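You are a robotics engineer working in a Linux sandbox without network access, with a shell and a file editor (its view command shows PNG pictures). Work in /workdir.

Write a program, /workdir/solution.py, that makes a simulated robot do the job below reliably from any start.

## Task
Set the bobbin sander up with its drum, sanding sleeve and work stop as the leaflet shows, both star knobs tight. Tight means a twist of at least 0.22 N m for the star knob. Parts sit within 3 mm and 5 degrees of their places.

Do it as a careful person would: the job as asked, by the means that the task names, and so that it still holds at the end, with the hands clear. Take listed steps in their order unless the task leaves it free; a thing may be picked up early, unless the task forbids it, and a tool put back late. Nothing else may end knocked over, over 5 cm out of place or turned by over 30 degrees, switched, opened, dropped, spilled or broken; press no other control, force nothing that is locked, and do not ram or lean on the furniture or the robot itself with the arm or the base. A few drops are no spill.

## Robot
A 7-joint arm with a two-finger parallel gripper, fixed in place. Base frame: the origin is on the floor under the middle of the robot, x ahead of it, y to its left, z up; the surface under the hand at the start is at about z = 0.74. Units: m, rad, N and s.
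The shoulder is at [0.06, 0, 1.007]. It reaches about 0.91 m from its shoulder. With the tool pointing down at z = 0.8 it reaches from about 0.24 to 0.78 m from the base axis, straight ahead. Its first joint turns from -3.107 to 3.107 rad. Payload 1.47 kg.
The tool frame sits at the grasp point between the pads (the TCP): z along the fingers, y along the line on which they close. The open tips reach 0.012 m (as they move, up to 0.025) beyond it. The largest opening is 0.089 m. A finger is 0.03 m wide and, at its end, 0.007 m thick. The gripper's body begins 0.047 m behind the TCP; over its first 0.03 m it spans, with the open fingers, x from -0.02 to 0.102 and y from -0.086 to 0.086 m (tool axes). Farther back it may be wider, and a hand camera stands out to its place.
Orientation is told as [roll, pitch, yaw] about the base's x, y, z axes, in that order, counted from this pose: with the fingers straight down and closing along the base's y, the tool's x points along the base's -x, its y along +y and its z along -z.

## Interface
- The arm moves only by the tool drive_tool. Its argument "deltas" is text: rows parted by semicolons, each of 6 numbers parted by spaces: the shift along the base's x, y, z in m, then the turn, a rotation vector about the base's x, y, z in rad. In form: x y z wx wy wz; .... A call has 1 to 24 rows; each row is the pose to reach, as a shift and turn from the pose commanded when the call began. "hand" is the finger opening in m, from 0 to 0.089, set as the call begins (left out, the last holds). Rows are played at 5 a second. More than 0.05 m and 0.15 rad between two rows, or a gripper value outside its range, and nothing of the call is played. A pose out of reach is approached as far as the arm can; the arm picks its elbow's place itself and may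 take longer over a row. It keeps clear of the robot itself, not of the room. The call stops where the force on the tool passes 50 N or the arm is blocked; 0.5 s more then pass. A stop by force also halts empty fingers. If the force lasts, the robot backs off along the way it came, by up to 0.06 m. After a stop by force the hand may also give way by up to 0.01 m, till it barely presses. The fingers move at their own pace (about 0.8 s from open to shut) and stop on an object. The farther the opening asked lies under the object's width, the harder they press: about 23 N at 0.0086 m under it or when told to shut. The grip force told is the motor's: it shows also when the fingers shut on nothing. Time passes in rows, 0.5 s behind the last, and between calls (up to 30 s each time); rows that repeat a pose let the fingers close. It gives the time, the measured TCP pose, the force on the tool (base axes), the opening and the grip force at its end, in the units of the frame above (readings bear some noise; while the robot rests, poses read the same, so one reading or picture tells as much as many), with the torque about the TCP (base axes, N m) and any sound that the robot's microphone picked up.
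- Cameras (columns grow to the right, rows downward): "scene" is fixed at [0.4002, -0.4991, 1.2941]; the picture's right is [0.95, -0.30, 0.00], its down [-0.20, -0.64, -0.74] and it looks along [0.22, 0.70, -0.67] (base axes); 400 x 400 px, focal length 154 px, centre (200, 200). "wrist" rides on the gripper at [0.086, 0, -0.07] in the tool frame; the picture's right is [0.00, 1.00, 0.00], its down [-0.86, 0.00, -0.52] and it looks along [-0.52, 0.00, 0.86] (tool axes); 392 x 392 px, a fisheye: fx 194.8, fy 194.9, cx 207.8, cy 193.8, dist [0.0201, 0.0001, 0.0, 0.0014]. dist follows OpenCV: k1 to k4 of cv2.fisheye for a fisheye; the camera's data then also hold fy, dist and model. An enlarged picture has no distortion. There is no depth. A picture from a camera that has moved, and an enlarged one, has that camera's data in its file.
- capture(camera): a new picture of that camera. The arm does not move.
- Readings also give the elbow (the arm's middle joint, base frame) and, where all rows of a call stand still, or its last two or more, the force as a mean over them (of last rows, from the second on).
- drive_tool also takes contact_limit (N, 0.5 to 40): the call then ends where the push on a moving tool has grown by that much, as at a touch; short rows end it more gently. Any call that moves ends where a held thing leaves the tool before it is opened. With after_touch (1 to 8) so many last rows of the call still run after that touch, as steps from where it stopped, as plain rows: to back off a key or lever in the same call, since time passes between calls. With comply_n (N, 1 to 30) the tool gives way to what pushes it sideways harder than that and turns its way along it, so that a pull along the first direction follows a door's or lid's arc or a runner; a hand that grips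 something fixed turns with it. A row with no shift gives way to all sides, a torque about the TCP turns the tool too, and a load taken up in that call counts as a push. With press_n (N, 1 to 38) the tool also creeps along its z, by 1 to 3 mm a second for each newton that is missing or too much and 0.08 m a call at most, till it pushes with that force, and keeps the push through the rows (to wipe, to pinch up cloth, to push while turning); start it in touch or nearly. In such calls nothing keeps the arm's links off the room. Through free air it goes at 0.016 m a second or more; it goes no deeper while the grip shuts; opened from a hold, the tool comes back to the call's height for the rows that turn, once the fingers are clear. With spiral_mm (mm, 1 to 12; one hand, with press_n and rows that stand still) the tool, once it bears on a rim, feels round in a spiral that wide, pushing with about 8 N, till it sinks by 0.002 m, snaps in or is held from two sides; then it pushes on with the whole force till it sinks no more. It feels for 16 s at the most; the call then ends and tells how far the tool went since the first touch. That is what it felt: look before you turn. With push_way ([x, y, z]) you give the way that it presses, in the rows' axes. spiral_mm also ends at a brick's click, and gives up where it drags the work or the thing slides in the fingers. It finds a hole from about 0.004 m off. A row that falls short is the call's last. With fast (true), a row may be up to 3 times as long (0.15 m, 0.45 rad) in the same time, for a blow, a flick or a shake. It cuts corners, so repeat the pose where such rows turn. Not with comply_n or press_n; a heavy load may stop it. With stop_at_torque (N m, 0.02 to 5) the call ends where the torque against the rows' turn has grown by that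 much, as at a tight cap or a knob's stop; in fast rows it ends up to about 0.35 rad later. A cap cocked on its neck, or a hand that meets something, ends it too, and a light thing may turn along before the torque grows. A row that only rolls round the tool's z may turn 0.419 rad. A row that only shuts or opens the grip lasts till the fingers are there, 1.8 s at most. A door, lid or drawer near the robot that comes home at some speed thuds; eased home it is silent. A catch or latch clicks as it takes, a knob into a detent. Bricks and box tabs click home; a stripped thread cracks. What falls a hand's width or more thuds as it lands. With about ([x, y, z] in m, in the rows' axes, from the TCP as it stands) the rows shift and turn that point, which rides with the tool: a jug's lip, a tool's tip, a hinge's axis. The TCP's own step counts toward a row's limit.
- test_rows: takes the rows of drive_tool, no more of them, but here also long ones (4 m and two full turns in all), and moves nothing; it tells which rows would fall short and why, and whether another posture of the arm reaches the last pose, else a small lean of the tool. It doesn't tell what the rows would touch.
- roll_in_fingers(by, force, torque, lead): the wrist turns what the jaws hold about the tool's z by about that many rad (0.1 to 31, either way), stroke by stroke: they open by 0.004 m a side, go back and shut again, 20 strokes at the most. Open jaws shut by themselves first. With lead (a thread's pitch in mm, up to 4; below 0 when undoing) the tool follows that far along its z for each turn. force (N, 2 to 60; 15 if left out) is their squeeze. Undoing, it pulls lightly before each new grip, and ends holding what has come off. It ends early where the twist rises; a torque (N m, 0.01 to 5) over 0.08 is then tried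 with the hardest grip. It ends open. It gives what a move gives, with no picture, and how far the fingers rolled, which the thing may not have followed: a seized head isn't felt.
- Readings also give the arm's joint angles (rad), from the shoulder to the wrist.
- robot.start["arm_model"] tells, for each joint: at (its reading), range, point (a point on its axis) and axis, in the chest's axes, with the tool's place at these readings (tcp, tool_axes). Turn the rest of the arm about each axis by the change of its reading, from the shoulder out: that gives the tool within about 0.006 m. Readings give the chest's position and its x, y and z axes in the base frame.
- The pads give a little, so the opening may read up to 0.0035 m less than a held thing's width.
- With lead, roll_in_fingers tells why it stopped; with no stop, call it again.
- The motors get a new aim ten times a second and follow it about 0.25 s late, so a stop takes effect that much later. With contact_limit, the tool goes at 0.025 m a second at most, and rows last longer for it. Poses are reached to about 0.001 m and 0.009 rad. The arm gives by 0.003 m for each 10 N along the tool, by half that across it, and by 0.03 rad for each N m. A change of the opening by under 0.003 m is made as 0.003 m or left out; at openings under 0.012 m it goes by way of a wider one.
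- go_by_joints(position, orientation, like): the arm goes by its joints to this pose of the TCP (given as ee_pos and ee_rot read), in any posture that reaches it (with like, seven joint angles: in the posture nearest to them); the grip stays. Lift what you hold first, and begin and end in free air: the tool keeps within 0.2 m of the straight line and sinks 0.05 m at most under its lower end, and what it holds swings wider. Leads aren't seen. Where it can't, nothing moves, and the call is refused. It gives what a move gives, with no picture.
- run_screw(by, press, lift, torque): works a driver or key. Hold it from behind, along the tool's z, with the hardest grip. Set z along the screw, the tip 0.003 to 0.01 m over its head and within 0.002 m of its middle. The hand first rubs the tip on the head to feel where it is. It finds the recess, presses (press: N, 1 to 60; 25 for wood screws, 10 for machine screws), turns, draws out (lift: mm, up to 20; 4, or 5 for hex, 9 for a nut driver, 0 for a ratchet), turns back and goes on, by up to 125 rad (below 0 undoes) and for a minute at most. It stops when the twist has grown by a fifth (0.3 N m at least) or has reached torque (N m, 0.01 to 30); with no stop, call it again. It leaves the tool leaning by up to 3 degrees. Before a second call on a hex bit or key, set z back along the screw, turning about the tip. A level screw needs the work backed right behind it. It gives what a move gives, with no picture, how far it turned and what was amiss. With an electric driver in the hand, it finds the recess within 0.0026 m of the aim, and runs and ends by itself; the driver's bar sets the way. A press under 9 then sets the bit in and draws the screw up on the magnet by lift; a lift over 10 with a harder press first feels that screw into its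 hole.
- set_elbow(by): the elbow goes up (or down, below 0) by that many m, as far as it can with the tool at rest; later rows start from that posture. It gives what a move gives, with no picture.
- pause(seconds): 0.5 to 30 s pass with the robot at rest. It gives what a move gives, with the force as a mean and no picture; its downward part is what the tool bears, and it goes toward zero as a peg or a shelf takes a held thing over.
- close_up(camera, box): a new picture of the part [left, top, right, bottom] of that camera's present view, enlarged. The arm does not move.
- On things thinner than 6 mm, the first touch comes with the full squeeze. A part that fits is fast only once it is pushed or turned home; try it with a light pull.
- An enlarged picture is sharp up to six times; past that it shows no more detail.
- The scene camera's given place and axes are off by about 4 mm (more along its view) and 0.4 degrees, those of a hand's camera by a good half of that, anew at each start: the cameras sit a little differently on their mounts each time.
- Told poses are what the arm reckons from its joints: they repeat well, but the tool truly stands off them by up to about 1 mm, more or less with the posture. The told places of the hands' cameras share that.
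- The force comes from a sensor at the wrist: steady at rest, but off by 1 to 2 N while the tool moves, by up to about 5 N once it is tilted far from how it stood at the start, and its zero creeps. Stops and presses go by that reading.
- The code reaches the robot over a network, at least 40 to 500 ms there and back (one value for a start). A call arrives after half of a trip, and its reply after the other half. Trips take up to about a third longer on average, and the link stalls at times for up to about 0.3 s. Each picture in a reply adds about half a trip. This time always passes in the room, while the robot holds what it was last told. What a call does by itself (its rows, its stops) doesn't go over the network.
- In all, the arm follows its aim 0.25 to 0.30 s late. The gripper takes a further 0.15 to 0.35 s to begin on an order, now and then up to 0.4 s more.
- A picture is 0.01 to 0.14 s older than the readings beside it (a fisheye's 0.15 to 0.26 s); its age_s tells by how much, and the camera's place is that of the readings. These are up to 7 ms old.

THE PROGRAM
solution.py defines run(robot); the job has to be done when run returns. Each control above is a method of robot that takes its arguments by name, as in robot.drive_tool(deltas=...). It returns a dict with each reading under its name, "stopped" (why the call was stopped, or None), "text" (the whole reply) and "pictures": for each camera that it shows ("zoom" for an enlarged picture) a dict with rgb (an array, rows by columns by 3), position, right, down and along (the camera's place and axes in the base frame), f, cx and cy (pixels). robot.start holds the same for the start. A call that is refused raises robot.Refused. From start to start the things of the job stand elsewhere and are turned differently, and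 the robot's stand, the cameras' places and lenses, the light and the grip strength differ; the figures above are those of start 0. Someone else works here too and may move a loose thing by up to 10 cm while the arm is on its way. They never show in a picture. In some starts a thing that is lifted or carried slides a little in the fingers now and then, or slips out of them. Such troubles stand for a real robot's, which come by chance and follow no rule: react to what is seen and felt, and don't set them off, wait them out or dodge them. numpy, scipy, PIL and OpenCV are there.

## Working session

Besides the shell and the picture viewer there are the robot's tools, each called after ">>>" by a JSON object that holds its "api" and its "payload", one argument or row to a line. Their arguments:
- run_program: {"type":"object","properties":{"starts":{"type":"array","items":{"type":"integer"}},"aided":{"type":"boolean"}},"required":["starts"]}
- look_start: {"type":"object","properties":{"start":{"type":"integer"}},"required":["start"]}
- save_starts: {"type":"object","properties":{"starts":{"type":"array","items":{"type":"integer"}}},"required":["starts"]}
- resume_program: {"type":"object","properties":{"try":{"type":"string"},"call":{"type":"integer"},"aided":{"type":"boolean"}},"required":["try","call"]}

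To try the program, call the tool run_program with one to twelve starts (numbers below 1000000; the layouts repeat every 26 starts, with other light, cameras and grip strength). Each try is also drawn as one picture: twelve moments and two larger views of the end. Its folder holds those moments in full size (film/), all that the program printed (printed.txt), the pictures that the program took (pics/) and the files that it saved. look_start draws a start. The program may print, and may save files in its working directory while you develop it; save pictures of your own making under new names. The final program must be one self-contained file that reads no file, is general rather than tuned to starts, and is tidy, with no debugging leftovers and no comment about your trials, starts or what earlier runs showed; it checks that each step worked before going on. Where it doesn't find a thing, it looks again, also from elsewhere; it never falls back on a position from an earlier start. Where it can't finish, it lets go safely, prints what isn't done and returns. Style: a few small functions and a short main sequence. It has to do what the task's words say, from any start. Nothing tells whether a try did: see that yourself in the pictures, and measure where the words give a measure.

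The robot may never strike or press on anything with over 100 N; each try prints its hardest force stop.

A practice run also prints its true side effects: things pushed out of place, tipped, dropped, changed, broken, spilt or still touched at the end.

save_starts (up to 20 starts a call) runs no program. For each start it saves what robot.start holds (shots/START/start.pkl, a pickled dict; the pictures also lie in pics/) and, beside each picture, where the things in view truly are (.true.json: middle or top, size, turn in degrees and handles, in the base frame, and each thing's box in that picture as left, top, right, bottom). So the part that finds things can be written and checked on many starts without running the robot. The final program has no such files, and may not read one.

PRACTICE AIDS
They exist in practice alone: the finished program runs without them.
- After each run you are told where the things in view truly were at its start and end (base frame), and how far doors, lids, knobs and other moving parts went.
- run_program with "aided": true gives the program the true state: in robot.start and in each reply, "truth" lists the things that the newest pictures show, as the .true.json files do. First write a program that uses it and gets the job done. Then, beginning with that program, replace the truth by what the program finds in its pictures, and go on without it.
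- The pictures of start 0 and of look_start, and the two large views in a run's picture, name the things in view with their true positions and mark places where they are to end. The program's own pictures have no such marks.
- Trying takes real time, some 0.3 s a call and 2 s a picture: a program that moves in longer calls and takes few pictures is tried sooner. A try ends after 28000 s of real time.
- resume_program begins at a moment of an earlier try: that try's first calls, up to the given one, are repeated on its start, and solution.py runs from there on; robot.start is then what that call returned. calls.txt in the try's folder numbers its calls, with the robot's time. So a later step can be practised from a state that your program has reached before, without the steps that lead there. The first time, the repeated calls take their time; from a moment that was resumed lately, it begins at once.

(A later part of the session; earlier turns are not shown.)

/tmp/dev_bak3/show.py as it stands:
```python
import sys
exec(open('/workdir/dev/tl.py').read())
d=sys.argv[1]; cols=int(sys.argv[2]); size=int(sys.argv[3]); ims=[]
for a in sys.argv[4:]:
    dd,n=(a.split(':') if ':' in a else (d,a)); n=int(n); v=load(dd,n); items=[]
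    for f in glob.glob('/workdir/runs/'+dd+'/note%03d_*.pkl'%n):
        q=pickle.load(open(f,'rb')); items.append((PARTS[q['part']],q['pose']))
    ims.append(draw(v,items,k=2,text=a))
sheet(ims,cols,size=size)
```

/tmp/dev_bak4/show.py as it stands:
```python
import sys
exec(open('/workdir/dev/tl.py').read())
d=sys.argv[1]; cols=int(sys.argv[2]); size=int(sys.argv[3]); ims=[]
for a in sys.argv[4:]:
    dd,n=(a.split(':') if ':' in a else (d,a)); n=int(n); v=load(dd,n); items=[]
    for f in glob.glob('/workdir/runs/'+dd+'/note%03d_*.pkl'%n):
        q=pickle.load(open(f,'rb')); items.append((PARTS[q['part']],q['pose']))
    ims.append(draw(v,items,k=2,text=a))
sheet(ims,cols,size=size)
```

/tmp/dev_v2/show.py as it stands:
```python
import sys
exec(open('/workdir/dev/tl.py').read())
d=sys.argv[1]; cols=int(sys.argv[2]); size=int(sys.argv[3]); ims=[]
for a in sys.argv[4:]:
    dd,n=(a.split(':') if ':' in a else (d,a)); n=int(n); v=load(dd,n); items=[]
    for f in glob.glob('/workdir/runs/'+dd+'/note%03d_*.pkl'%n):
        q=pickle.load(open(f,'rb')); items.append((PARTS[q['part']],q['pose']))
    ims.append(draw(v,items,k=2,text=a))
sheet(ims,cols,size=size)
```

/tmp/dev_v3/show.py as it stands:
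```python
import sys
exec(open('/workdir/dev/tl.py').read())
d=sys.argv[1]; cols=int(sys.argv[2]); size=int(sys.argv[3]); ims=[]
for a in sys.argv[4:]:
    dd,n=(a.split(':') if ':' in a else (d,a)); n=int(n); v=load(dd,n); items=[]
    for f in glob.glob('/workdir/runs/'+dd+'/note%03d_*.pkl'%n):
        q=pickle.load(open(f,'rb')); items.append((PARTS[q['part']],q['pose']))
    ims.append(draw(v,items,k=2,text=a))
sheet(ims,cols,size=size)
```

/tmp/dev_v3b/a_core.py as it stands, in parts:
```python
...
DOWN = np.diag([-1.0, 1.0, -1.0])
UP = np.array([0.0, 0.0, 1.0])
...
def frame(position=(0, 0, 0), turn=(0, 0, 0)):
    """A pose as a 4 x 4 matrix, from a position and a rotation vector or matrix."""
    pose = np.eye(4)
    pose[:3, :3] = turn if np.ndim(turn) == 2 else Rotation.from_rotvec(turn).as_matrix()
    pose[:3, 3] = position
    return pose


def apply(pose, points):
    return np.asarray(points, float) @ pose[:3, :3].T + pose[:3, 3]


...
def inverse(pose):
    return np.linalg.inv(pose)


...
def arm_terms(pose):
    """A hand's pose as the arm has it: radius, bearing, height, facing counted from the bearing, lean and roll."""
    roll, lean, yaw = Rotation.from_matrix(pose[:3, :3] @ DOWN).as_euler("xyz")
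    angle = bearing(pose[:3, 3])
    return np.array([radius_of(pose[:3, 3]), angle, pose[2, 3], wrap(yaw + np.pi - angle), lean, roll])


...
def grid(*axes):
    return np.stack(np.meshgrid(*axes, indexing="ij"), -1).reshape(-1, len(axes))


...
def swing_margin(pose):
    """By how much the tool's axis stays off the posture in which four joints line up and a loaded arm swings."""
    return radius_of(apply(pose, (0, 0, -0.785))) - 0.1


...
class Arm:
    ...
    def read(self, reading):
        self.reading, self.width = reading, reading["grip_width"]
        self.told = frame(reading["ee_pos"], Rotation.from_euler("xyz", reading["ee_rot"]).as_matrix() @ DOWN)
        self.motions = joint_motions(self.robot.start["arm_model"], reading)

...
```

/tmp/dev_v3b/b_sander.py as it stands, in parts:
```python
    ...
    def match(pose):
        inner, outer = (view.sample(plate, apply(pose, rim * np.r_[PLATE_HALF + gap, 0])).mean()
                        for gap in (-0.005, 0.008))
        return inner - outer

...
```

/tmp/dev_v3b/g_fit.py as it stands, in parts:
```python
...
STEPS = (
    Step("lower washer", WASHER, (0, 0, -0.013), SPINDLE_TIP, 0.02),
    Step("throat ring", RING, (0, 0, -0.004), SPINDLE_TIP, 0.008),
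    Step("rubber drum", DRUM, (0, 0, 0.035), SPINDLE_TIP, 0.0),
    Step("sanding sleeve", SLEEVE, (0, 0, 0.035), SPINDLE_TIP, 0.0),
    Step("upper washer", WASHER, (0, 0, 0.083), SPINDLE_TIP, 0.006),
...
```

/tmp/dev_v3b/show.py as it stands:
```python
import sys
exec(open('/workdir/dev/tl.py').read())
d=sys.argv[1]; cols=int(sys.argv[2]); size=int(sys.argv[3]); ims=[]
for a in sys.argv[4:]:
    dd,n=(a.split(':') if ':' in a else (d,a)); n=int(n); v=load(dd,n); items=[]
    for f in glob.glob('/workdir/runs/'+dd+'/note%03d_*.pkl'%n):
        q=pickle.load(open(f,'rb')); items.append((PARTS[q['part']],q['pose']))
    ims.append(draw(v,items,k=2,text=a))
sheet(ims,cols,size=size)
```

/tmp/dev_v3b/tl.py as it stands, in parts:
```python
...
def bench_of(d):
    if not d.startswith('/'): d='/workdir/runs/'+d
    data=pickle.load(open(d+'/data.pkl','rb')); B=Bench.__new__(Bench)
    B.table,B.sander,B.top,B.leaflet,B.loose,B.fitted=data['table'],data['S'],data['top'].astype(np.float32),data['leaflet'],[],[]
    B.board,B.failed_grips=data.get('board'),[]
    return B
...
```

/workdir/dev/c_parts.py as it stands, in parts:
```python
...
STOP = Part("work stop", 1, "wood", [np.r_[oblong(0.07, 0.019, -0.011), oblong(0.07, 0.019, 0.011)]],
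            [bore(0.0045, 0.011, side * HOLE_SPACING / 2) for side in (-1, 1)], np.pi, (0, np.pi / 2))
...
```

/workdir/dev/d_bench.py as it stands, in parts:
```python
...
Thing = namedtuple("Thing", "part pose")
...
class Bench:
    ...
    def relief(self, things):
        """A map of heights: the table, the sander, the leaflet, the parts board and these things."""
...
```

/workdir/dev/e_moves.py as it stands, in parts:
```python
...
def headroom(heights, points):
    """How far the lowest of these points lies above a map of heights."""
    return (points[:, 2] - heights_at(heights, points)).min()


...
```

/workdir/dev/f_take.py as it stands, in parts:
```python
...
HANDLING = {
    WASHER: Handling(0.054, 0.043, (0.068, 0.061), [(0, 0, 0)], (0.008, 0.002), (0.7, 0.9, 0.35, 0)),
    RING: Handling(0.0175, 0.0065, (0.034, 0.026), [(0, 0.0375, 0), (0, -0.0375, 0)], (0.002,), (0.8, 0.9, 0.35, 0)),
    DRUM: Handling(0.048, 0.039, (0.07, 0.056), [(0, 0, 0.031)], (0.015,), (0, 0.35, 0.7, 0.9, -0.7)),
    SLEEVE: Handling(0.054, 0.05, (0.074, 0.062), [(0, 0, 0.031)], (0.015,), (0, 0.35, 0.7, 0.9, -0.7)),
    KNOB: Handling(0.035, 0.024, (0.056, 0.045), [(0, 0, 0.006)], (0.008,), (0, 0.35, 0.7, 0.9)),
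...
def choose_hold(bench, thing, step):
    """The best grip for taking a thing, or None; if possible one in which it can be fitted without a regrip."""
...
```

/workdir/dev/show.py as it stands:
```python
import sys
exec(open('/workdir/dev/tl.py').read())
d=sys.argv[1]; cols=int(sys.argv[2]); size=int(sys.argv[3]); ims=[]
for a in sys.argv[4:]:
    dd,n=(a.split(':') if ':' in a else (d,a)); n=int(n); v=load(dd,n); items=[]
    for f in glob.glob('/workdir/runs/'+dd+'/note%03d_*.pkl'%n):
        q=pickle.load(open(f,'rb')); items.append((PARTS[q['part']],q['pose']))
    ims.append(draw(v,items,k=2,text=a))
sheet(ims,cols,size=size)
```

```bash
cd /workdir; for s in 20 27; do echo == $s; grep -E "STEP|DROP|close work|unseen|drag|TROUBLE|setdown" runs/057_start$s/log.txt | cut -c1-200 | head -70; done
```

```text
== 20
STEP lower washer
STEP throat ring
TROUBLE the arm stopped on its way: it fell short
TROUBLE the arm stopped on its way: it fell short
STEP rubber drum
STEP sanding sleeve
TROUBLE the sanding sleeve is not seen in the fingers
    setdown [0.4994 0.8648 0.8268 0.0079 0.     0.    ] 0 [0.384  0.38   0.7848]
STEP upper washer
STEP work stop
    close work stop @290 [ 0.4559 -0.0384  0.751 ] q=0.62 tilt=[ 0. -0.] | true [0.458, -0.048, 0.751] tilt 0 yaw 11.0 err=[-2.1  9.6  0. ]
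    DROP work stop at [0.489  0.1016 0.7975] of 14 31
TROUBLE the work stop was let go in practice
    close work stop @325 [0.4759 0.0667 0.759 ] q=0.74 tilt=[34.9 45.4] | true [0.476, 0.068, 0.759] tilt 90 yaw -128.0 err=[-0.1 -1.3  0. ]
    drag [0.4212 0.1591 0.8023 0.1027 0.     0.    ] [ 0.0183  0.0238 -0.    ]
TROUBLE the work stop had to be drawn clear
    unseen work stop @349 [0.476  0.0683 0.759 ] q=0.14 tilt=[34.7 45.6] | true [0.521, 0.039, 0.751] tilt 0 yaw 63.0 err=[-45.   29.3   8. ]
    close work stop @354 [0.5204 0.0396 0.751 ] q=0.89 tilt=[ 0. -0.] | true [0.521, 0.039, 0.751] tilt 0 yaw 63.0 err=[-0.6  0.6  0. ]
    DROP work stop at [0.5378 0.2689 0.8982] of 18 23
TROUBLE the work stop was let go in practice
    close work stop @392 [0.534  0.2286 0.777 ] q=0.94 tilt=[ 0. -0.] | true [0.535, 0.228, 0.777] tilt 0 yaw 77.0 err=[-1.   0.6  0. ]
    DROP work stop at [0.5399 0.3062 0.8829] of 8 11
TROUBLE the work stop was let go in practice
    close work stop @428 [0.4631 0.3322 0.759 ] q=0.63 tilt=[-10.1  56.4] | true [0.463, 0.336, 0.777] tilt 93 yaw 0.0 err=[  0.1  -3.8 -18. ]
    drag [0.5223 0.6893 0.8023 0.6197 0.     0.    ] [-0.0053  0.0295 -0.    ]
TROUBLE the work stop had to be drawn clear
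    close work stop @453 [0.4589 0.3561 0.7746] q=0.96 tilt=[-14.1  55.1] | true [0.459, 0.358, 0.776] tilt 94 yaw 0.0 err=[-0.1 -1.9 -1.4]
    drag [0.5348 0.7288 0.835  0.0566 0.     0.    ] [-0.0074  0.0289 -0.    ]
TROUBLE the work stop had to be drawn clear
    unseen work stop @477 [0.4576 0.3634 0.759 ] q=0.28 tilt=[-15.7  55.1] | true [0.448, 0.392, 0.767] tilt 167 yaw -74.0 err=[  9.6 -28.6  -8. ]
    close work stop @481 [0.4472 0.3923 0.7649] q=0.95 tilt=[-11.9  -0.2] | true [0.448, 0.392, 0.767] tilt 167 yaw -74.0 err=[-0.8  0.3 -2.1]
    DROP work stop at [0.5386 0.3289 0.8337] of 10 13
TROUBLE the work stop was let go in practice
    close work stop @515 [0.5345 0.3388 0.785 ] q=0.81 tilt=[ 1.4 57.3] | true [0.535, 0.339, 0.785] tilt 90 yaw 124.0 err=[-0.5 -0.2  0. ]
    drag [ 0.5831  0.62    0.8283 -0.3582  0.      0.    ] [-0.0007 -0.03    0.    ]
TROUBLE the work stop had to be drawn clear
    close work stop @539 [0.5357 0.3248 0.785 ] q=0.91 tilt=[ 0.7 57.3] | true [0.537, 0.325, 0.785] tilt 90 yaw 136.0 err=[-1.3 -0.2  0. ]
    drag [0.576  0.599  0.8283 0.9718 0.     0.    ] [ 0.0004  0.03   -0.    ]
TROUBLE the work stop had to be drawn clear
    close work stop @562 [0.5367 0.3456 0.785 ] q=0.83 tilt=[ 1.3 57.3] | true [0.537, 0.346, 0.785] tilt 90 yaw 179.0 err=[-0.3 -0.4  0. ]
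    drag [ 0.5888  0.6274  0.8283 -0.6274  0.      0.    ] [-0.0007 -0.03    0.    ]
TROUBLE the work stop had to be drawn clear
    close work stop @587 [0.5363 0.3107 0.777 ] q=0.91 tilt=[0. 0.] | true [0.537, 0.311, 0.777] tilt 180 yaw -89.0 err=[-0.7 -0.3  0. ]
== 27
STEP lower washer
STEP throat ring
STEP rubber drum
    unseen rubber drum @146 [0.7061 0.2862 0.785 ] q=0.01 tilt=[-0. -0.] | true [0.787, 0.274, 0.785] tilt 0 yaw -36.0 err=[-80.9  12.2   0. ]
STEP sanding sleeve
STEP upper washer
STEP work stop
    close work stop @274 [0.7645 0.3991 0.7511] q=0.94 tilt=[-0.1 -0.1] | true [0.766, 0.398, 0.751] tilt 0 yaw -126.0 err=[-1.5  1.1  0.1]
TROUBLE the work stop needs another hold
    setdown [ 0.4669  0.2983  0.7827  0.0507  0.7    -0.3   ] 0 [0.508 0.144 0.751]
TROUBLE the arm stopped on its way: it fell short
    close work stop @329 [0.5078 0.1444 0.751 ] q=0.89 tilt=[-0. -0.] | true [0.509, 0.144, 0.751] tilt 0 yaw -67.0 err=[-1.2  0.4  0. ]
TROUBLE the work stop slipped out of the fingers
    close work stop @365 [0.5072 0.1414 0.751 ] q=0.89 tilt=[-0. -0.] | true [0.508, 0.141, 0.751] tilt 0 yaw -68.0 err=[-0.8  0.4  0. ]
TROUBLE the work stop slipped out of the fingers
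    close work stop @402 [0.5042 0.1501 0.751 ] q=0.89 tilt=[-0. -0.] | true [0.505, 0.15, 0.751] tilt 0 yaw -61.0 err=[-0.8  0.1  0. ]
    DROP work stop at [0.394  0.2767 0.816 ] of 14 26
TROUBLE the work stop was let go in practice
    close work stop @439 [0.3825 0.2631 0.751 ] q=0.90 tilt=[-0. -0.] | true [0.383, 0.263, 0.751] tilt 0 yaw -39.0 err=[-0.5  0.1  0. ]
TROUBLE the work stop slipped out of the fingers
    close work stop @475 [0.3528 0.2642 0.751 ] q=0.90 tilt=[ 0. -0.] | true [0.354, 0.264, 0.751] tilt 0 yaw -39.0 err=[-1.2  0.2  0. ]
```

```bash
cd /workdir; awk '/STEP work/{f=1} f' runs/057_start23/log.txt | grep -A12 "    drag" | cut -c1-330 | head -45; python3 dev/show.py 057_start23 2 600 347 348 354 355 2>&1 | tail -1; ls runs/057_start23/pic35*
```

```text
    drag [ 0.5707  0.1952  0.8146 -0.9806  0.95    0.    ] [-0.0212  0.0212  0.    ]
  #320 drive {'hand': 0.089, 'n': 12} t=598.9 p=[0.5024, 0.0813, 1.0996] r=[0.005, 0.707, -2.957] F=[0.0, 0.1, 0.1] T=[-0.01, 0.0, -0.01] w=0.0887 g=0.0 J=[0.3, -0.6, -0.1, 2.5, -0.1, 0.5, 0.1] 
  #321 go_by {} t=600.4 p=[0.4732, 0.076, 1.0998] r=[0.003, 0.352, -2.957] F=[-0.5, 0.0, -0.3] T=[0.02, -0.09, 0.0] w=0.0887 g=0.2 J=[0.2, -0.5, 0.0, 2.2, 0.0, 1.0, -0.0] 
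  #322 drive {'hand': 0.089, 'n': 17} t=604.7 p=[0.6203, 0.1105, 0.8767] r=[-0.005, 0.948, 2.353] F=[-1.3, 0.2, 0.3] T=[0.02, -0.09, 0.12] w=0.0887 g=0.0 J=[-0.1, 0.4, 0.7, 2.0, -1.5, 1.1, 2.3] 
  #323 drive {'hand': 0, 'n': 6} t=607.6 p=[0.6203, 0.1104, 0.8771] r=[-0.005, 0.948, 2.353] F=[-0.7, 0.1, -0.1] T=[-0.01, -0.07, 0.07] w=0.0 g=22.3 J=[-0.1, 0.4, 0.7, 2.0, -1.5, 1.1, 2.3] mean force: [-0.76, 0.06, -0.02]
  #324 drive {'contact_limit': 4, 'n': 7} t=611.3 p=[0.6202, 0.1109, 0.8131] r=[-0.005, 0.948, 2.351] F=[-0.3, 0.2, 0.5] T=[-0.02, -0.09, 0.07] w=0.0 g=22.2 J=[-0.1, 0.6, 0.6, 2.0, -1.6, 1.1, 2.4] stopped in row 7: CONTACT
  #325 drive {'press_n': 6, 'push_way': [0, 0, -1], 'n': 10} t=614.0 p=[0.6018, 0.13, 0.813] r=[-0.013, 0.958, 2.344] F=[1.3, -2.8, 5.6] T=[-0.13, -0.2, 0.12] w=0.0 g=21.9 J=[-0.0, 0.6, 0.6, 2.1, -1.6, 1.2, 2.4] 
  #326 drive {'n': 1} t=614.9 p=[0.5988, 0.1314, 0.8288] r=[0.0, 0.951, 2.356] F=[-1.1, 0.1, 0.4] T=[0.01, -0.08, 0.1] w=0.0 g=22.4 J=[-0.1, 0.5, 0.6, 2.1, -1.6, 1.2, 2.4] 
TROUBLE the work stop had to be drawn clear
  #327 pause {'seconds': 0.5} t=616.1 p=[0.599, 0.1318, 0.8288] r=[0.002, 0.951, 2.36] F=[-1.2, -0.1, 0.1] T=[0.01, -0.1, 0.12] w=0.0 g=22.6 J=[-0.0, 0.5, 0.6, 2.1, -1.6, 1.2, 2.4] mean force: [-1.14, 0.0, 0.1]
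  #328 pause {'seconds': 0.5} t=617.3 p=[0.599, 0.1318, 0.8289] r=[0.002, 0.953, 2.36] F=[-1.2, 0.0, 0.2] T=[0.01, -0.09, 0.12] w=0.0 g=22.1 J=[-0.0, 0.5, 0.6, 2.1, -1.6, 1.2, 2.4] mean force: [-1.16, 0.02, 0.1]
  #329 capture
  #330 pause {'seconds': 0.5} t=618.7 p=[0.599, 0.1318, 0.8288] r=[0.002, 0.953, 2.36] F=[-1.2, 0.0, 0.2] T=[0.01, -0.1, 0.12] w=0.0 g=22.6 J=[-0.0, 0.5, 0.6, 2.1, -1.6, 1.2, 2.4] mean force: [-1.16, 0.04, 0.12]
--
    drag [ 0.5755  0.1904  0.8158 -0.9758  0.7     0.    ] [-0.026  0.015  0.   ]
  #349 drive {'hand': 0.089, 'n': 20} t=651.1 p=[0.6262, 0.1077, 0.899] r=[0.002, 0.684, 2.657] F=[-0.4, -0.1, -0.3] T=[0.0, -0.08, 0.03] w=0.0887 g=0.1 J=[1.5, 0.7, -1.3, 2.2, 0.4, 0.3, 0.6] 
  #350 drive {'hand': 0.089, 'n': 4} t=652.6 p=[0.6248, 0.1083, 0.8785] r=[-0.004, 0.698, 2.355] F=[-0.8, 0.0, -0.2] T=[-0.02, -0.11, 0.06] w=0.0887 g=0.1 J=[1.5, 1.0, -1.3, 2.1, 0.5, 0.5, 0.9] 
  #351 drive {'hand': 0, 'n': 6} t=656.0 p=[0.6246, 0.1093, 0.8783] r=[-0.002, 0.698, 2.356] F=[-0.9, 0.0, -0.4] T=[-0.03, -0.13, 0.06] w=0.0 g=21.5 J=[1.5, 1.0, -1.3, 2.1, 0.5, 0.5, 0.9] mean force: [-0.9, 0.11, -0.17]
  #352 drive {'contact_limit': 4, 'n': 7} t=659.6 p=[0.6262, 0.1088, 0.8156] r=[0.002, 0.707, 2.358] F=[-0.5, -0.1, 0.2] T=[-0.03, -0.11, 0.06] w=0.0 g=21.9 J=[1.4, 1.0, -1.2, 2.1, 0.6, 0.4, 0.9] stopped in row 7: CONTACT
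  #353 drive {'press_n': 6, 'push_way': [0, 0, -1], 'n': 11} t=662.5 p=[0.6024, 0.1221, 0.8158] r=[-0.005, 0.714, 2.353] F=[2.0, -1.9, 5.4] T=[-0.1, -0.16, 0.06] w=0.0 g=21.8 J=[1.5, 1.0, -1.2, 2.1, 0.6, 0.4, 1.0] 
  #354 drive {'n': 1} t=663.5 p=[0.5993, 0.124, 0.8311] r=[0.002, 0.705, 2.36] F=[-0.7, 0.4, -0.1] T=[-0.04, -0.09, 0.04] w=0.0 g=21.6 J=[1.6, 1.0, -1.2, 2.1, 0.5, 0.4, 0.9] 
TROUBLE the work stop had to be drawn clear
  #355 pause {'seconds': 0.5} t=664.7 p=[0.5998, 0.1237, 0.8312] r=[0.002, 0.707, 2.358] F=[-0.8, 0.2, 0.0] T=[-0.02, -0.1, 0.05] w=0.0 g=22.1 J=[1.6, 1.0, -1.2, 2.1, 0.5, 0.4, 0.9] mean force: [-0.9, 0.14, 0.0]
  #356 pause {'seconds': 0.5} t=665.8 p=[0.5998, 0.1238, 0.8312] r=[0.002, 0.705, 2.358] F=[-0.9, 0.1, 0.1] T=[-0.01, -0.1, 0.06] w=0.0 g=22.0 J=[1.6, 1.0, -1.2, 2.1, 0.5, 0.4, 0.9] mean force: [-0.91, 0.14, 0.0]
  #357 capture
  #358 pause {'seconds': 0.5} t=667.3 p=[0.5998, 0.1237, 0.8312] r=[0.002, 0.705, 2.358] F=[-0.8, 0.2, 0.0] T=[-0.02, -0.1, 0.06] w=0.0 g=21.7 J=[1.6, 1.0, -1.2, 2.1, 0.5, 0.4, 0.9] mean force: [-0.88, 0.14, 0.02]
  #359 capture
--
    drag [ 0.5756  0.1906  0.8161 -0.9759  0.7     0.    ] [-0.026  0.015  0.   ]
  #377 drive {'hand': 0.089, 'n': 20} t=703.3 p=[0.6263, 0.1085, 0.8987] r=[-0.002, 0.679, 2.646] F=[-0.6, 0.0, -0.6] T=[-0.03, -0.12, 0.05] w=0.0887 g=0.0 J=[1.5, 0.7, -1.3, 2.2, 0.5, 0.3, 0.6] 
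  #378 drive {'hand': 0.089, 'n': 4} t=705.0 p=[0.6253, 0.1088, 0.8784] r=[0.0, 0.704, 2.365] F=[-0.6, 0.5, -0.5] T=[-0.09, -0.1, 0.02] w=0.0887 g=0.0 J=[1.5, 1.0, -1.3, 2.1, 0.5, 0.5, 0.9] 
  #379 drive {'hand': 0, 'n': 6} t=708.2 p=[0.6249, 0.1091, 0.8778] r=[0.002, 0.704, 2.367] F=[-0.7, 0.3, -0.4] T=[-0.06, -0.11, 0.05] w=0.0 g=16.9 J=[1.5, 1.0, -1.3, 2.1, 0.5, 0.5, 0.9] mean force: [-0.73, 0.28, -0.3]
  #380 drive {'contact_limit': 4, 'n': 7} t=711.9 p=[0.6253, 0.1088, 0.8157] r=[0.002, 0.704, 2.356] F=[-0.3, 0.2, 0.5] T=[-0.05, -0.13, 0.05] w=0.0 g=16.4 J=[1.5, 1.1, -1.2, 2.1, 0.6, 0.4, 0.9] stopped in row 7: CONTACT
  #381 drive {'press_n': 6, 'push_way': [0, 0, -1], 'n': 11} t=714.9 p=[0.6018, 0.1226, 0.8156] r=[-0.003, 0.71, 2.353] F=[2.4, -2.1, 5.8] T=[-0.09, -0.19, 0.04] w=0.0 g=17.4 J=[1.6, 1.0, -1.2, 2.1, 0.6, 0.4, 0.9] 
  #382 drive {'n': 1} t=715.9 p=[0.5996, 0.1238, 0.8323] r=[0.002, 0.702, 2.356] F=[-0.6, 0.1, -0.5] T=[-0.05, -0.11, 0.04] w=0.0 g=16.8 J=[1.6, 1.0, -1.2, 2.1, 0.6, 0.5, 0.9] 
TROUBLE the work stop had to be drawn clear
  #383 pause {'seconds': 0.5} t=717.1 p=[0.5997, 0.1237, 0.8321] r=[0.002, 0.702, 2.356] F=[-0.6, 0.2, -0.6] T=[-0.05, -0.12, 0.04] w=0.0 g=17.0 J=[1.6, 1.0, -1.2, 2.1, 0.6, 0.5, 0.9] mean force: [-0.61, 0.16, -0.51]
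  #384 capture
  #385 pause {'seconds': 0.5} t=718.6 p=[0.5997, 0.1237, 0.8321] r=[0.002, 0.702, 2.356] F=[-0.6, 0.2, -0.4] T=[-0.05, -0.1, 0.03] w=0.0 g=16.4 J=[1.6, 1.0, -1.2, 2.1, 0.6, 0.5, 0.9] mean force: [-0.6, 0.19, -0.5]
  #386 capture
    NOTE drum washer [0.605, 0.06, 0.849] tilt 0
--
    drag [ 0.5756  0.1906  0.8162 -0.976   0.7     0.    ] [-0.026  0.015  0.   ]
  #404 drive {'hand': 0.089, 'n': 20} t=752.7 p=[0.6262, 0.1092, 0.8989] r=[0.005, 0.681, 2.654] F=[-0.4, 0.6, -0.6] T=[-0.08, -0.11, -0.01] w=0.0887 g=0.1 J=[1.5, 0.7, -1.3, 2.2, 0.5, 0.3, 0.6] 
  #405 drive {'hand': 0.089, 'n': 4} t=754.2 p=[0.6254, 0.1077, 0.8777] r=[0.002, 0.707, 2.361] F=[-0.8, 0.3, -0.4] T=[-0.03, -0.11, 0.06] w=0.0887 g=0.0 J=[1.5, 1.0, -1.3, 2.1, 0.5, 0.5, 0.9] 
FileNotFoundError: [Errno 2] No such file or directory: '/workdir/runs/057_start23/pic354.pkl'
runs/057_start23/pic357.pkl
runs/057_start23/pic359.pkl
```

```bash
cd /workdir; awk '/STEP work/{f=1} f' runs/057_start27/log.txt | grep -B7 "slipped" | cut -c1-420 | head -50; echo; awk '/STEP work/{f=1} f' runs/057_start26/log.txt | grep "press_n" | cut -c1-220 | head -8;  awk '/STEP work/{f=1} f' runs/057_start20/log.txt | grep "press_n" | cut -c1-220 | head -8
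```

```text
  #333 capture
  #334 close_up
    between work stop @334 [0.5078 0.1442 0.751 ] q=0.85 tilt=[0. 0.] | true [0.509, 0.144, 0.751] tilt 0 yaw -67.0 err=[-1.2  0.2  0. ]
  #335 drive {'contact_limit': 4, 'n': 1} t=678.8 p=[0.5045, 0.1419, 0.7727] r=[-0.002, 0.702, -2.731] F=[-0.3, -0.6, 0.7] T=[0.04, -0.04, 0.03] w=0.058 g=0.1 J=[0.8, 0.3, -0.4, 2.4, 2.7, 0.3, -2.7] 
  #336 drive {'hand': 0.027, 'n': 6} t=681.5 p=[0.5045, 0.1419, 0.7727] r=[-0.002, 0.702, -2.731] F=[-1.1, -0.5, 1.8] T=[0.0, 0.12, 0.01] w=0.0381 g=27.7 J=[0.7, 0.3, -0.4, 2.4, 2.7, 0.3, -2.7] mean force: [-0.44, -0.44, 0.89]
  #337 drive {'n': 3} t=683.1 p=[0.504, 0.1418, 0.7864] r=[-0.002, 0.7, -2.731] F=[-0.3, -0.5, -0.3] T=[0.04, -0.04, 0.01] w=0.0381 g=27.9 J=[0.7, 0.3, -0.4, 2.4, 2.7, 0.2, -2.6] 
  #338 drive {'contact_limit': 10, 'n': 20} t=686.9 p=[0.4884, 0.1417, 0.8114] r=[0.002, 0.595, -2.721] F=[-0.5, -0.3, 0.3] T=[0.03, -0.08, 0.0] w=0.0269 g=0.1 J=[1.7, 0.5, -1.3, 2.5, 2.0, 0.3, -1.7] stopped in row 3: the held thing left the tool; the commanded pose is now the measured one
TROUBLE the work stop slipped out of the fingers
--
  #370 capture
  #371 close_up
    between work stop @371 [0.5075 0.141  0.751 ] q=0.83 tilt=[0. 0.] | true [0.508, 0.141, 0.751] tilt 0 yaw -68.0 err=[-0.5  0.   0. ]
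  #372 drive {'contact_limit': 4, 'n': 1} t=750.9 p=[0.5039, 0.1393, 0.7728] r=[0.008, 0.7, -2.76] F=[-0.5, -0.7, 0.6] T=[0.06, -0.08, 0.03] w=0.058 g=0.0 J=[2.7, -0.5, -2.4, 2.7, 0.3, -0.7, -0.6] 
  #373 drive {'hand': 0.027, 'n': 6} t=753.6 p=[0.5037, 0.1392, 0.7728] r=[0.008, 0.7, -2.76] F=[-0.6, -0.6, 0.6] T=[0.07, -0.08, 0.03] w=0.0381 g=28.0 J=[2.7, -0.5, -2.4, 2.7, 0.3, -0.7, -0.6] mean force: [-0.59, -0.77, 0.81]
  #374 drive {'n': 3} t=755.1 p=[0.5039, 0.1391, 0.7864] r=[0.009, 0.698, -2.759] F=[-0.5, -0.5, -0.4] T=[0.04, -0.09, 0.02] w=0.0381 g=27.6 J=[2.7, -0.5, -2.3, 2.7, 0.4, -0.7, -0.6] 
  #375 drive {'contact_limit': 10, 'n': 20} t=758.4 p=[0.4947, 0.1394, 0.8133] r=[0.007, 0.632, -2.757] F=[-0.5, -0.1, 0.4] T=[0.01, -0.08, -0.04] w=0.0269 g=0.0 J=[2.3, -0.9, -1.7, 2.6, 1.1, -0.8, -1.4] stopped in row 2: the held thing left the tool; the commanded pose is now the measured one
TROUBLE the work stop slipped out of the fingers
--
  #444 capture
  #445 close_up
    between work stop @445 [0.3824 0.263  0.751 ] q=0.90 tilt=[0. 0.] | true [0.383, 0.263, 0.751] tilt 0 yaw -39.0 err=[-0.6 -0.   0. ]
  #446 drive {'contact_limit': 4, 'n': 1} t=901.5 p=[0.3803, 0.2588, 0.7724] r=[0.0, 0.705, -2.238] F=[-0.2, -0.1, 0.6] T=[-0.03, -0.06, -0.04] w=0.0576 g=0.2 J=[2.7, -0.6, -2.1, 2.9, 0.3, -0.8, -0.8] 
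  #447 drive {'hand': 0.027, 'n': 6} t=904.3 p=[0.3802, 0.2587, 0.7724] r=[0.0, 0.705, -2.238] F=[0.1, -0.2, 1.7] T=[0.07, -0.15, -0.03] w=0.0381 g=27.6 J=[2.7, -0.6, -2.1, 2.9, 0.3, -0.8, -0.8] mean force: [-0.06, -0.16, 0.92]
  #448 drive {'n': 3} t=905.8 p=[0.3797, 0.2591, 0.7858] r=[0.0, 0.705, -2.238] F=[-0.2, 0.0, -0.3] T=[-0.02, -0.05, -0.05] w=0.0381 g=28.3 J=[2.6, -0.6, -2.0, 2.9, 0.3, -0.7, -0.8] 
  #449 drive {'contact_limit': 10, 'n': 18} t=910.0 p=[0.3499, 0.2719, 0.8006] r=[0.0, 0.703, -2.269] F=[-0.2, -0.3, 0.3] T=[0.02, -0.05, -0.02] w=0.0269 g=0.0 J=[2.6, -1.1, -1.7, 2.8, 0.8, -1.1, -1.4] stopped in row 6: the held thing left the tool; the commanded pose is now the measured one
TROUBLE the work stop slipped out of the fingers

  #388 drive {'press_n': 6, 'push_way': [0, 0, -1], 'n': 10} t=685.5 p=[0.4356, -0.1562, 0.8018] r=[-0.002, -0.005, 2.88] F=[-2.2, 2.9, 9.2] T=[0.14, 0.2, 0.01] w=0.0 g=21.5 J=[-0.3, 0.1, -0.1, 2.5, 0.0, 0.6, -0.1] 
  #415 drive {'press_n': 6, 'push_way': [0, 0, -1], 'n': 10} t=732.6 p=[0.4476, -0.18, 0.8018] r=[-0.002, 0.0, 2.618] F=[1.3, 0.1, 6.0] T=[0.07, 0.15, 0.0] w=0.0 g=21.9 J=[-0.3, 0.2, -0.2, 2.4, 0.0, 0.6, 0.1] 
  #442 drive {'press_n': 6, 'push_way': [0, 0, -1], 'n': 10} t=778.3 p=[0.4621, -0.2022, 0.8019] r=[-0.009, -0.002, 2.623] F=[-0.4, 3.1, 6.8] T=[0.07, 0.2, 0.0] w=0.0 g=21.5 J=[-0.4, 0.2, -0.1, 2.3, 0.0, 0.6, 0.0] 
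  #469 drive {'press_n': 6, 'push_way': [0, 0, -1], 'n': 10} t=822.9 p=[0.4481, -0.176, 0.8019] r=[0.005, 0.01, 2.613] F=[1.3, -2.4, 6.2] T=[-0.05, -0.02, -0.03] w=0.0 g=21.9 J=[-0.5, 0.1, 0.1, 2.4, -0.0, 0.6, 0.1] 
  #496 drive {'press_n': 6, 'push_way': [0, 0, -1], 'n': 10} t=868.4 p=[0.4638, -0.2014, 0.8018] r=[-0.002, -0.004, 2.618] F=[-1.1, 1.6, 5.9] T=[0.14, 0.15, 0.02] w=0.0 g=22.2 J=[-1.0, 0.2, 0.5, 2.3, -0.2, 0.6, 0.2] 
  #525 drive {'press_n': 6, 'push_way': [0, 0, -1], 'n': 10} t=918.0 p=[0.4454, -0.1751, 0.8019] r=[-0.005, 0.005, 2.616] F=[1.5, -2.4, 5.0] T=[-0.02, 0.04, 0.01] w=0.0 g=20.3 J=[-0.5, 0.1, 0.0, 2.4, -0.0, 0.6, 0.1] 
  #550 drive {'press_n': 6, 'push_way': [0, 0, -1], 'n': 10} t=961.2 p=[0.4648, -0.1999, 0.8019] r=[-0.002, -0.002, 2.615] F=[-1.5, 1.5, 5.8] T=[0.15, 0.15, 0.01] w=0.0 g=21.8 J=[-0.9, 0.2, 0.4, 2.3, -0.2, 0.6, 0.2] 
  #579 drive {'press_n': 6, 'push_way': [0, 0, -1], 'n': 10} t=1010.6 p=[0.4473, -0.1759, 0.8019] r=[0.002, 0.009, 2.618] F=[1.4, -3.1, 6.0] T=[0.02, -0.01, 0.01] w=0.0 g=22.1 J=[-0.5, 0.1, 0.0, 2.4, -0.0, 0.6, 0.1] 
  #329 drive {'press_n': 6, 'push_way': [0, 0, -1], 'n': 10} t=667.8 p=[0.4928, 0.0904, 0.7937] r=[-0.002, -0.003, -2.883] F=[-0.4, 0.3, 0.1] T=[-0.03, -0.06, 0.02] w=0.0 g=22.7 J=[0.3, 0.2, -0.1, 2.3, 0.0, 0.6, -0.1] 
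  #432 drive {'press_n': 6, 'push_way': [0, 0, -1], 'n': 10} t=881.2 p=[0.4578, 0.3608, 0.8212] r=[0.003, 0.0, -1.833] F=[-1.2, -1.6, 6.0] T=[-0.07, -0.08, 0.02] w=0.0 g=22.2 J=[0.4, 0.4, 0.4, 1.9, -0.2, 0.8, -0.4] 
  #457 drive {'press_n': 6, 'push_way': [0, 0, -1], 'n': 10} t=924.3 p=[0.4509, 0.3856, 0.8193] r=[0.003, -0.004, -2.359] F=[-2.6, 0.5, 4.6] T=[-0.07, 0.04, -0.04] w=0.0 g=20.6 J=[0.5, 0.5, 0.3, 1.9, -0.2, 0.8, 0.1] 
  #519 drive {'press_n': 6, 'push_way': [0, 0, -1], 'n': 10} t=1042.0 p=[0.5348, 0.3102, 0.8296] r=[-0.007, 0.006, -2.882] F=[-1.4, 2.1, 8.9] T=[0.09, -0.12, 0.06] w=0.0 g=22.7 J=[0.7, 0.5, -0.1, 1.8, 0.1, 0.8, 0.3] 
  #543 drive {'press_n': 6, 'push_way': [0, 0, -1], 'n': 10} t=1081.7 p=[0.5366, 0.3531, 0.8274] r=[0.0, -0.005, -1.573] F=[-1.1, -3.7, 6.6] T=[-0.09, 0.02, -0.01] w=0.0 g=22.1 J=[0.5, 0.6, 0.2, 1.7, -0.1, 0.9, -0.9] 
  #566 drive {'press_n': 6, 'push_way': [0, 0, -1], 'n': 10} t=1118.3 p=[0.5358, 0.314, 0.8275] r=[0.002, 0.003, 3.136] F=[-1.0, -1.2, 3.3] T=[0.0, -0.1, -0.02] w=0.0 g=21.8 J=[0.8, 0.5, -0.3, 1.8, 0.2, 0.9, 0.5] 
```

```bash
cd /workdir; cat > /tmp/slips.py <<'EOF'
exec(open('/workdir/dev/tl.py').read())
import ast
rows=[]
for f in sorted(glob.glob('/workdir/runs/0*/log.txt')):
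    r=f.split('/')[-2]
    if int(r[:3])<25: continue
    prev=None; step=None
    for l in open(f):
        if l.startswith('STEP'): step=l.strip()[5:]
        m=re.match(r"\s+#(\d+) (\w+) (\{.*?\}) t=([\d.]+) p=(\[.*?\]) r=(\[.*?\]).* w=([\d.]+) g=([\d.]+) J=(\[.*?\])(.*)",l)
        if not m: continue
        cur=dict(n=int(m[1]),k=m[3],t=float(m[4]),p=eval(m[5]),r=eval(m[6]),w=float(m[7]),g=float(m[8]),J=np.array(eval(m[9])),rest=m[10])
        cur['pose']=frame(cur['p'],Rotation.from_euler('xyz',cur['r']).as_matrix()@DOWN)
        if prev and prev['g']>5 and prev['w']>0.005 and "'contact_limit': 10" in cur['k']:
            slip='left the tool' in cur['rest']
            rows.append((r,cur['n'],step,slip,swing_margin(prev['pose']),swing_margin(cur['pose']),np.abs(cur['J']-prev['J']).max(),cur['t']-prev['t'],prev['J'],cur['J'],arm_terms(prev['pose']),arm_terms(cur['pose'])))
        prev=cur
print(len(rows))
for x in rows:
    if x[3]: print(x[0],x[1],x[2],'sw %.2f %.2f dJ %.1f dt %.1f'%x[4:8],x[8],x[9],x[10][[0,2,3,4]],x[11][[0,2,3,4]])
for lo,hi in((-1,-0.05),(-0.05,0),(0,0.05),(0.05,0.15),(0.15,1)):
    s=[x for x in rows if lo<=x[4]<hi and int(x[0][:3])>=33]; print(lo,hi,len(s),sum(x[3] for x in s),'mean dt',np.mean([x[7] for x in s]))
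EOF
python3 /tmp/slips.py
```

```text
650
028_start0 350 work stop sw 0.36 0.13 dJ 0.7 dt 7.6 [ 0.1  0.1 -0.8  2.6  1.3  0.8 -2.5] [ 0.4  0.1 -0.5  2.6  2.   0.4 -2.3] [0.38 0.79 1.08 0.69] [0.44 0.81 0.48 0.7 ]
028_start11 133 throat ring sw 0.08 -0.04 dJ 0.6 dt 10.6 [ 0.7  0.9  0.1  1.6  0.9 -0.2 -0.9] [ 0.4  0.3  0.4  2.2  1.2 -0.3 -1.1] [ 0.74  0.81 -0.    0.8 ] [ 0.6   0.9  -0.09  0.8 ]
028_start11 293 upper washer sw 0.14 0.10 dJ 0.2 dt 3.9 [ 0.7  0.9  0.1  1.6  0.  -0.  -0.2] [ 0.6  0.7  0.1  1.8  0.1 -0.1 -0.1] [0.75 0.8  0.07 0.71] [0.7  0.8  0.04 0.7 ]
028_start11 366 upper washer sw 0.47 0.31 dJ 0.4 dt 4.2 [-1.6 -1.2  2.2  1.5  0.4  0.5  1. ] [-1.6 -0.9  2.3  1.9  0.4  0.2  0.7] [ 0.71  0.79 -0.92  0.7 ] [ 0.66  0.81 -0.66  0.71]
028_start9 52 lower washer sw 0.50 0.38 dJ 0.4 dt 4.6 [ 2.5 -0.8 -2.   2.3 -0.1  0.5 -1.6] [ 2.1 -0.7 -1.8  2.7 -0.   0.3 -1.6] [0.47 0.8  1.31 0.71] [0.39 0.8  1.12 0.7 ]
031_start27 92 throat ring sw 0.02 0.00 dJ 0.1 dt 3.9 [ 1.2  0.7 -0.   2.  -0.2 -0.3  0.1] [ 1.1  0.7 -0.   2.1 -0.2 -0.4  0.1] [0.68 0.81 0.05 0.8 ] [0.66 0.81 0.05 0.8 ]
037_start1015 144 rubber drum sw 0.61 0.56 dJ 0.4 dt 7.3 [ 0.3  1.1  0.2  0.8 -0.2  1.3  0.3] [ 0.4  0.8  0.4  1.2 -0.3  1.2  0.3] [ 0.71  0.84 -0.24 -0.  ] [ 0.66  0.87 -0.12  0.  ]
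047_start36 204 upper washer sw 0.14 0.13 dJ 0.1 dt 1.9 [ 1.2  0.7  0.5  1.9  1.1 -0.1 -1.5] [ 1.1  0.6  0.6  1.9  1.1 -0.1 -1.6] [0.66 0.8  0.34 0.7 ] [0.64 0.81 0.34 0.71]
054_start20 358 upper washer sw 0.13 0.04 dJ 0.4 dt 6.4 [ 0.5  0.8  0.6  2.   0.3 -0.2 -0.7] [ 0.1  0.6  0.8  2.4  0.3 -0.4 -0.7] [0.67 0.8  0.16 0.72] [0.56 0.8  0.1  0.71]
054_start23 80 throat ring sw -0.09 0.10 dJ 1.0 dt 13.0 [ 0.5  0.5 -0.1  2.5 -0.1 -0.6  0.1] [ 1.2  0.1 -0.7  2.8  0.9 -0.5 -0.2] [0.55 0.81 0.02 0.8 ] [ 0.45  0.86 -0.33  0.8 ]
054_start23 402 spindle's star knob sw 0.37 0.32 dJ 0.2 dt 2.7 [ 0.1  0.2 -0.2  2.2  0.1  0.7 -0. ] [ 0.1  0.1 -0.2  2.4  0.   0.6  0. ] [ 0.47  0.82 -0.01  0.  ] [ 0.43  0.82 -0.02  0.01]
057_start27 338 work stop sw -0.04 -0.06 dJ 1.0 dt 3.8 [ 0.7  0.3 -0.4  2.4  2.7  0.2 -2.6] [ 1.7  0.5 -1.3  2.5  2.   0.3 -1.7] [0.47 0.79 0.1  0.7 ] [0.45 0.81 0.1  0.59]
057_start27 375 work stop sw -0.05 -0.07 dJ 0.8 dt 3.3 [ 2.7 -0.5 -2.3  2.7  0.4 -0.7 -0.6] [ 2.3 -0.9 -1.7  2.6  1.1 -0.8 -1.4] [0.47 0.79 0.08 0.7 ] [0.46 0.81 0.07 0.63]
057_start27 449 work stop sw 0.04 0.02 dJ 0.6 dt 4.2 [ 2.6 -0.6 -2.   2.9  0.3 -0.7 -0.8] [ 2.6 -1.1 -1.7  2.8  0.8 -1.1 -1.4] [0.41 0.79 0.22 0.71] [0.4  0.8  0.12 0.7 ]
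-1 -0.05 39 1 mean dt 9.630769230769237
-0.05 0 37 2 mean dt 7.535135135135127
0 0.05 76 1 mean dt 7.746052631578945
0.05 0.15 44 2 mean dt 9.859090909090918
0.15 1 257 2 mean dt 10.19766536964981
```

```bash
cd /workdir; cat > /tmp/holdtest.py <<'EOF'
exec(open('/workdir/dev/tl.py').read())
rng=np.random.default_rng(0)
base=HANDLING[STOP]
variants={'now':base,'far':base._replace(points=base.points+[(0.03,0,0),(0.055,0,0)]),'far2':base._replace(points=base.points+[(0.03,0,0),(0.06,0,0),(-0.064,0,0)])}
from collections import Counter
res=Counter()
cases=[('054_start23',0.04,-0.052,-6),('057_start23',0.022,0.048,-12),('054_start24',-0.029,0.055,None)][:2]
for r in ['057_start20','057_start22','057_start23','057_start24','057_start26','057_start27']:
    k=0; B=bench_of(r); B.fitted=[Thing(s.part,B.sander@s.seat) for s in STEPS[:6]]
    H=B.relief(B.fitted)
    while k<12:
        x,y,yaw=rng.uniform(-0.07,0.07),rng.uniform(-0.11,0.11),rng.normal(0,25)
        pose=B.sander@frame((x,y,0.011),np.radians(yaw)*UP)
        pts=apply(pose,grid(np.linspace(-.07,.07,36),np.linspace(-.019,.019,11),[-0.011]))
        if headroom(H,pts)<-0.001: continue
        cases.append((r,x,y,yaw)); k+=1
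for r,x,y,yaw in cases:
    B=bench_of(r); B.fitted=[Thing(s.part,B.sander@s.seat) for s in STEPS[:6]]
    pose=B.sander@frame((x,y,0.011),np.radians(yaw)*UP); out=[]
    for name,v in variants.items():
        HANDLING[STOP]=v
        g=choose_hold(B,Thing(STOP,pose),STEPS[6]); res[name]+=g is None
        out.append(None if g is None else (round((inverse(g.part)@g.hand)[0,3],3),round(arm_terms(g.hand)[4],2)))
        if g is not None and name=='now': break
    if out[0] is None: print(r,np.round([x,y,yaw],3).tolist(),out,flush=True)
print(len(cases),res)
EOF
time python3 /tmp/holdtest.py
```

```text
054_start23 [0.04, -0.052, -6.0] [None, (np.float64(0.03), np.float64(0.0)), (np.float64(0.03), np.float64(0.0))]
057_start23 [0.022, 0.048, -12.0] [None, (np.float64(0.055), np.float64(0.0)), (np.float64(0.06), np.float64(0.0))]
057_start20 [0.015, 0.05, -17.593] [None, None, (np.float64(-0.064), np.float64(0.0))]
057_start23 [0.001, 0.056, -18.609] [None, None, None]
057_start23 [0.026, 0.071, 14.06] [None, (np.float64(0.053), np.float64(0.35)), (np.float64(0.058), np.float64(0.35))]
057_start24 [0.025, 0.074, 3.064] [None, (np.float64(0.055), np.float64(0.0)), (np.float64(0.058), np.float64(0.35))]
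057_start26 [0.039, -0.073, -11.012] [None, (np.float64(0.053), np.float64(0.35)), (np.float64(0.058), np.float64(0.35))]
057_start27 [0.005, -0.074, -31.244] [None, (np.float64(0.03), np.float64(0.0)), (np.float64(0.03), np.float64(0.0))]
057_start27 [0.033, 0.065, 19.276] [None, (np.float64(0.053), np.float64(0.35)), (np.float64(0.058), np.float64(0.35))]
057_start27 [-0.006, 0.056, -17.237] [None, None, None]
74 Counter({'now': 10, 'far': 3, 'far2': 2})
real	0m16.074s
user	0m15.110s
sys	0m1.120s
```

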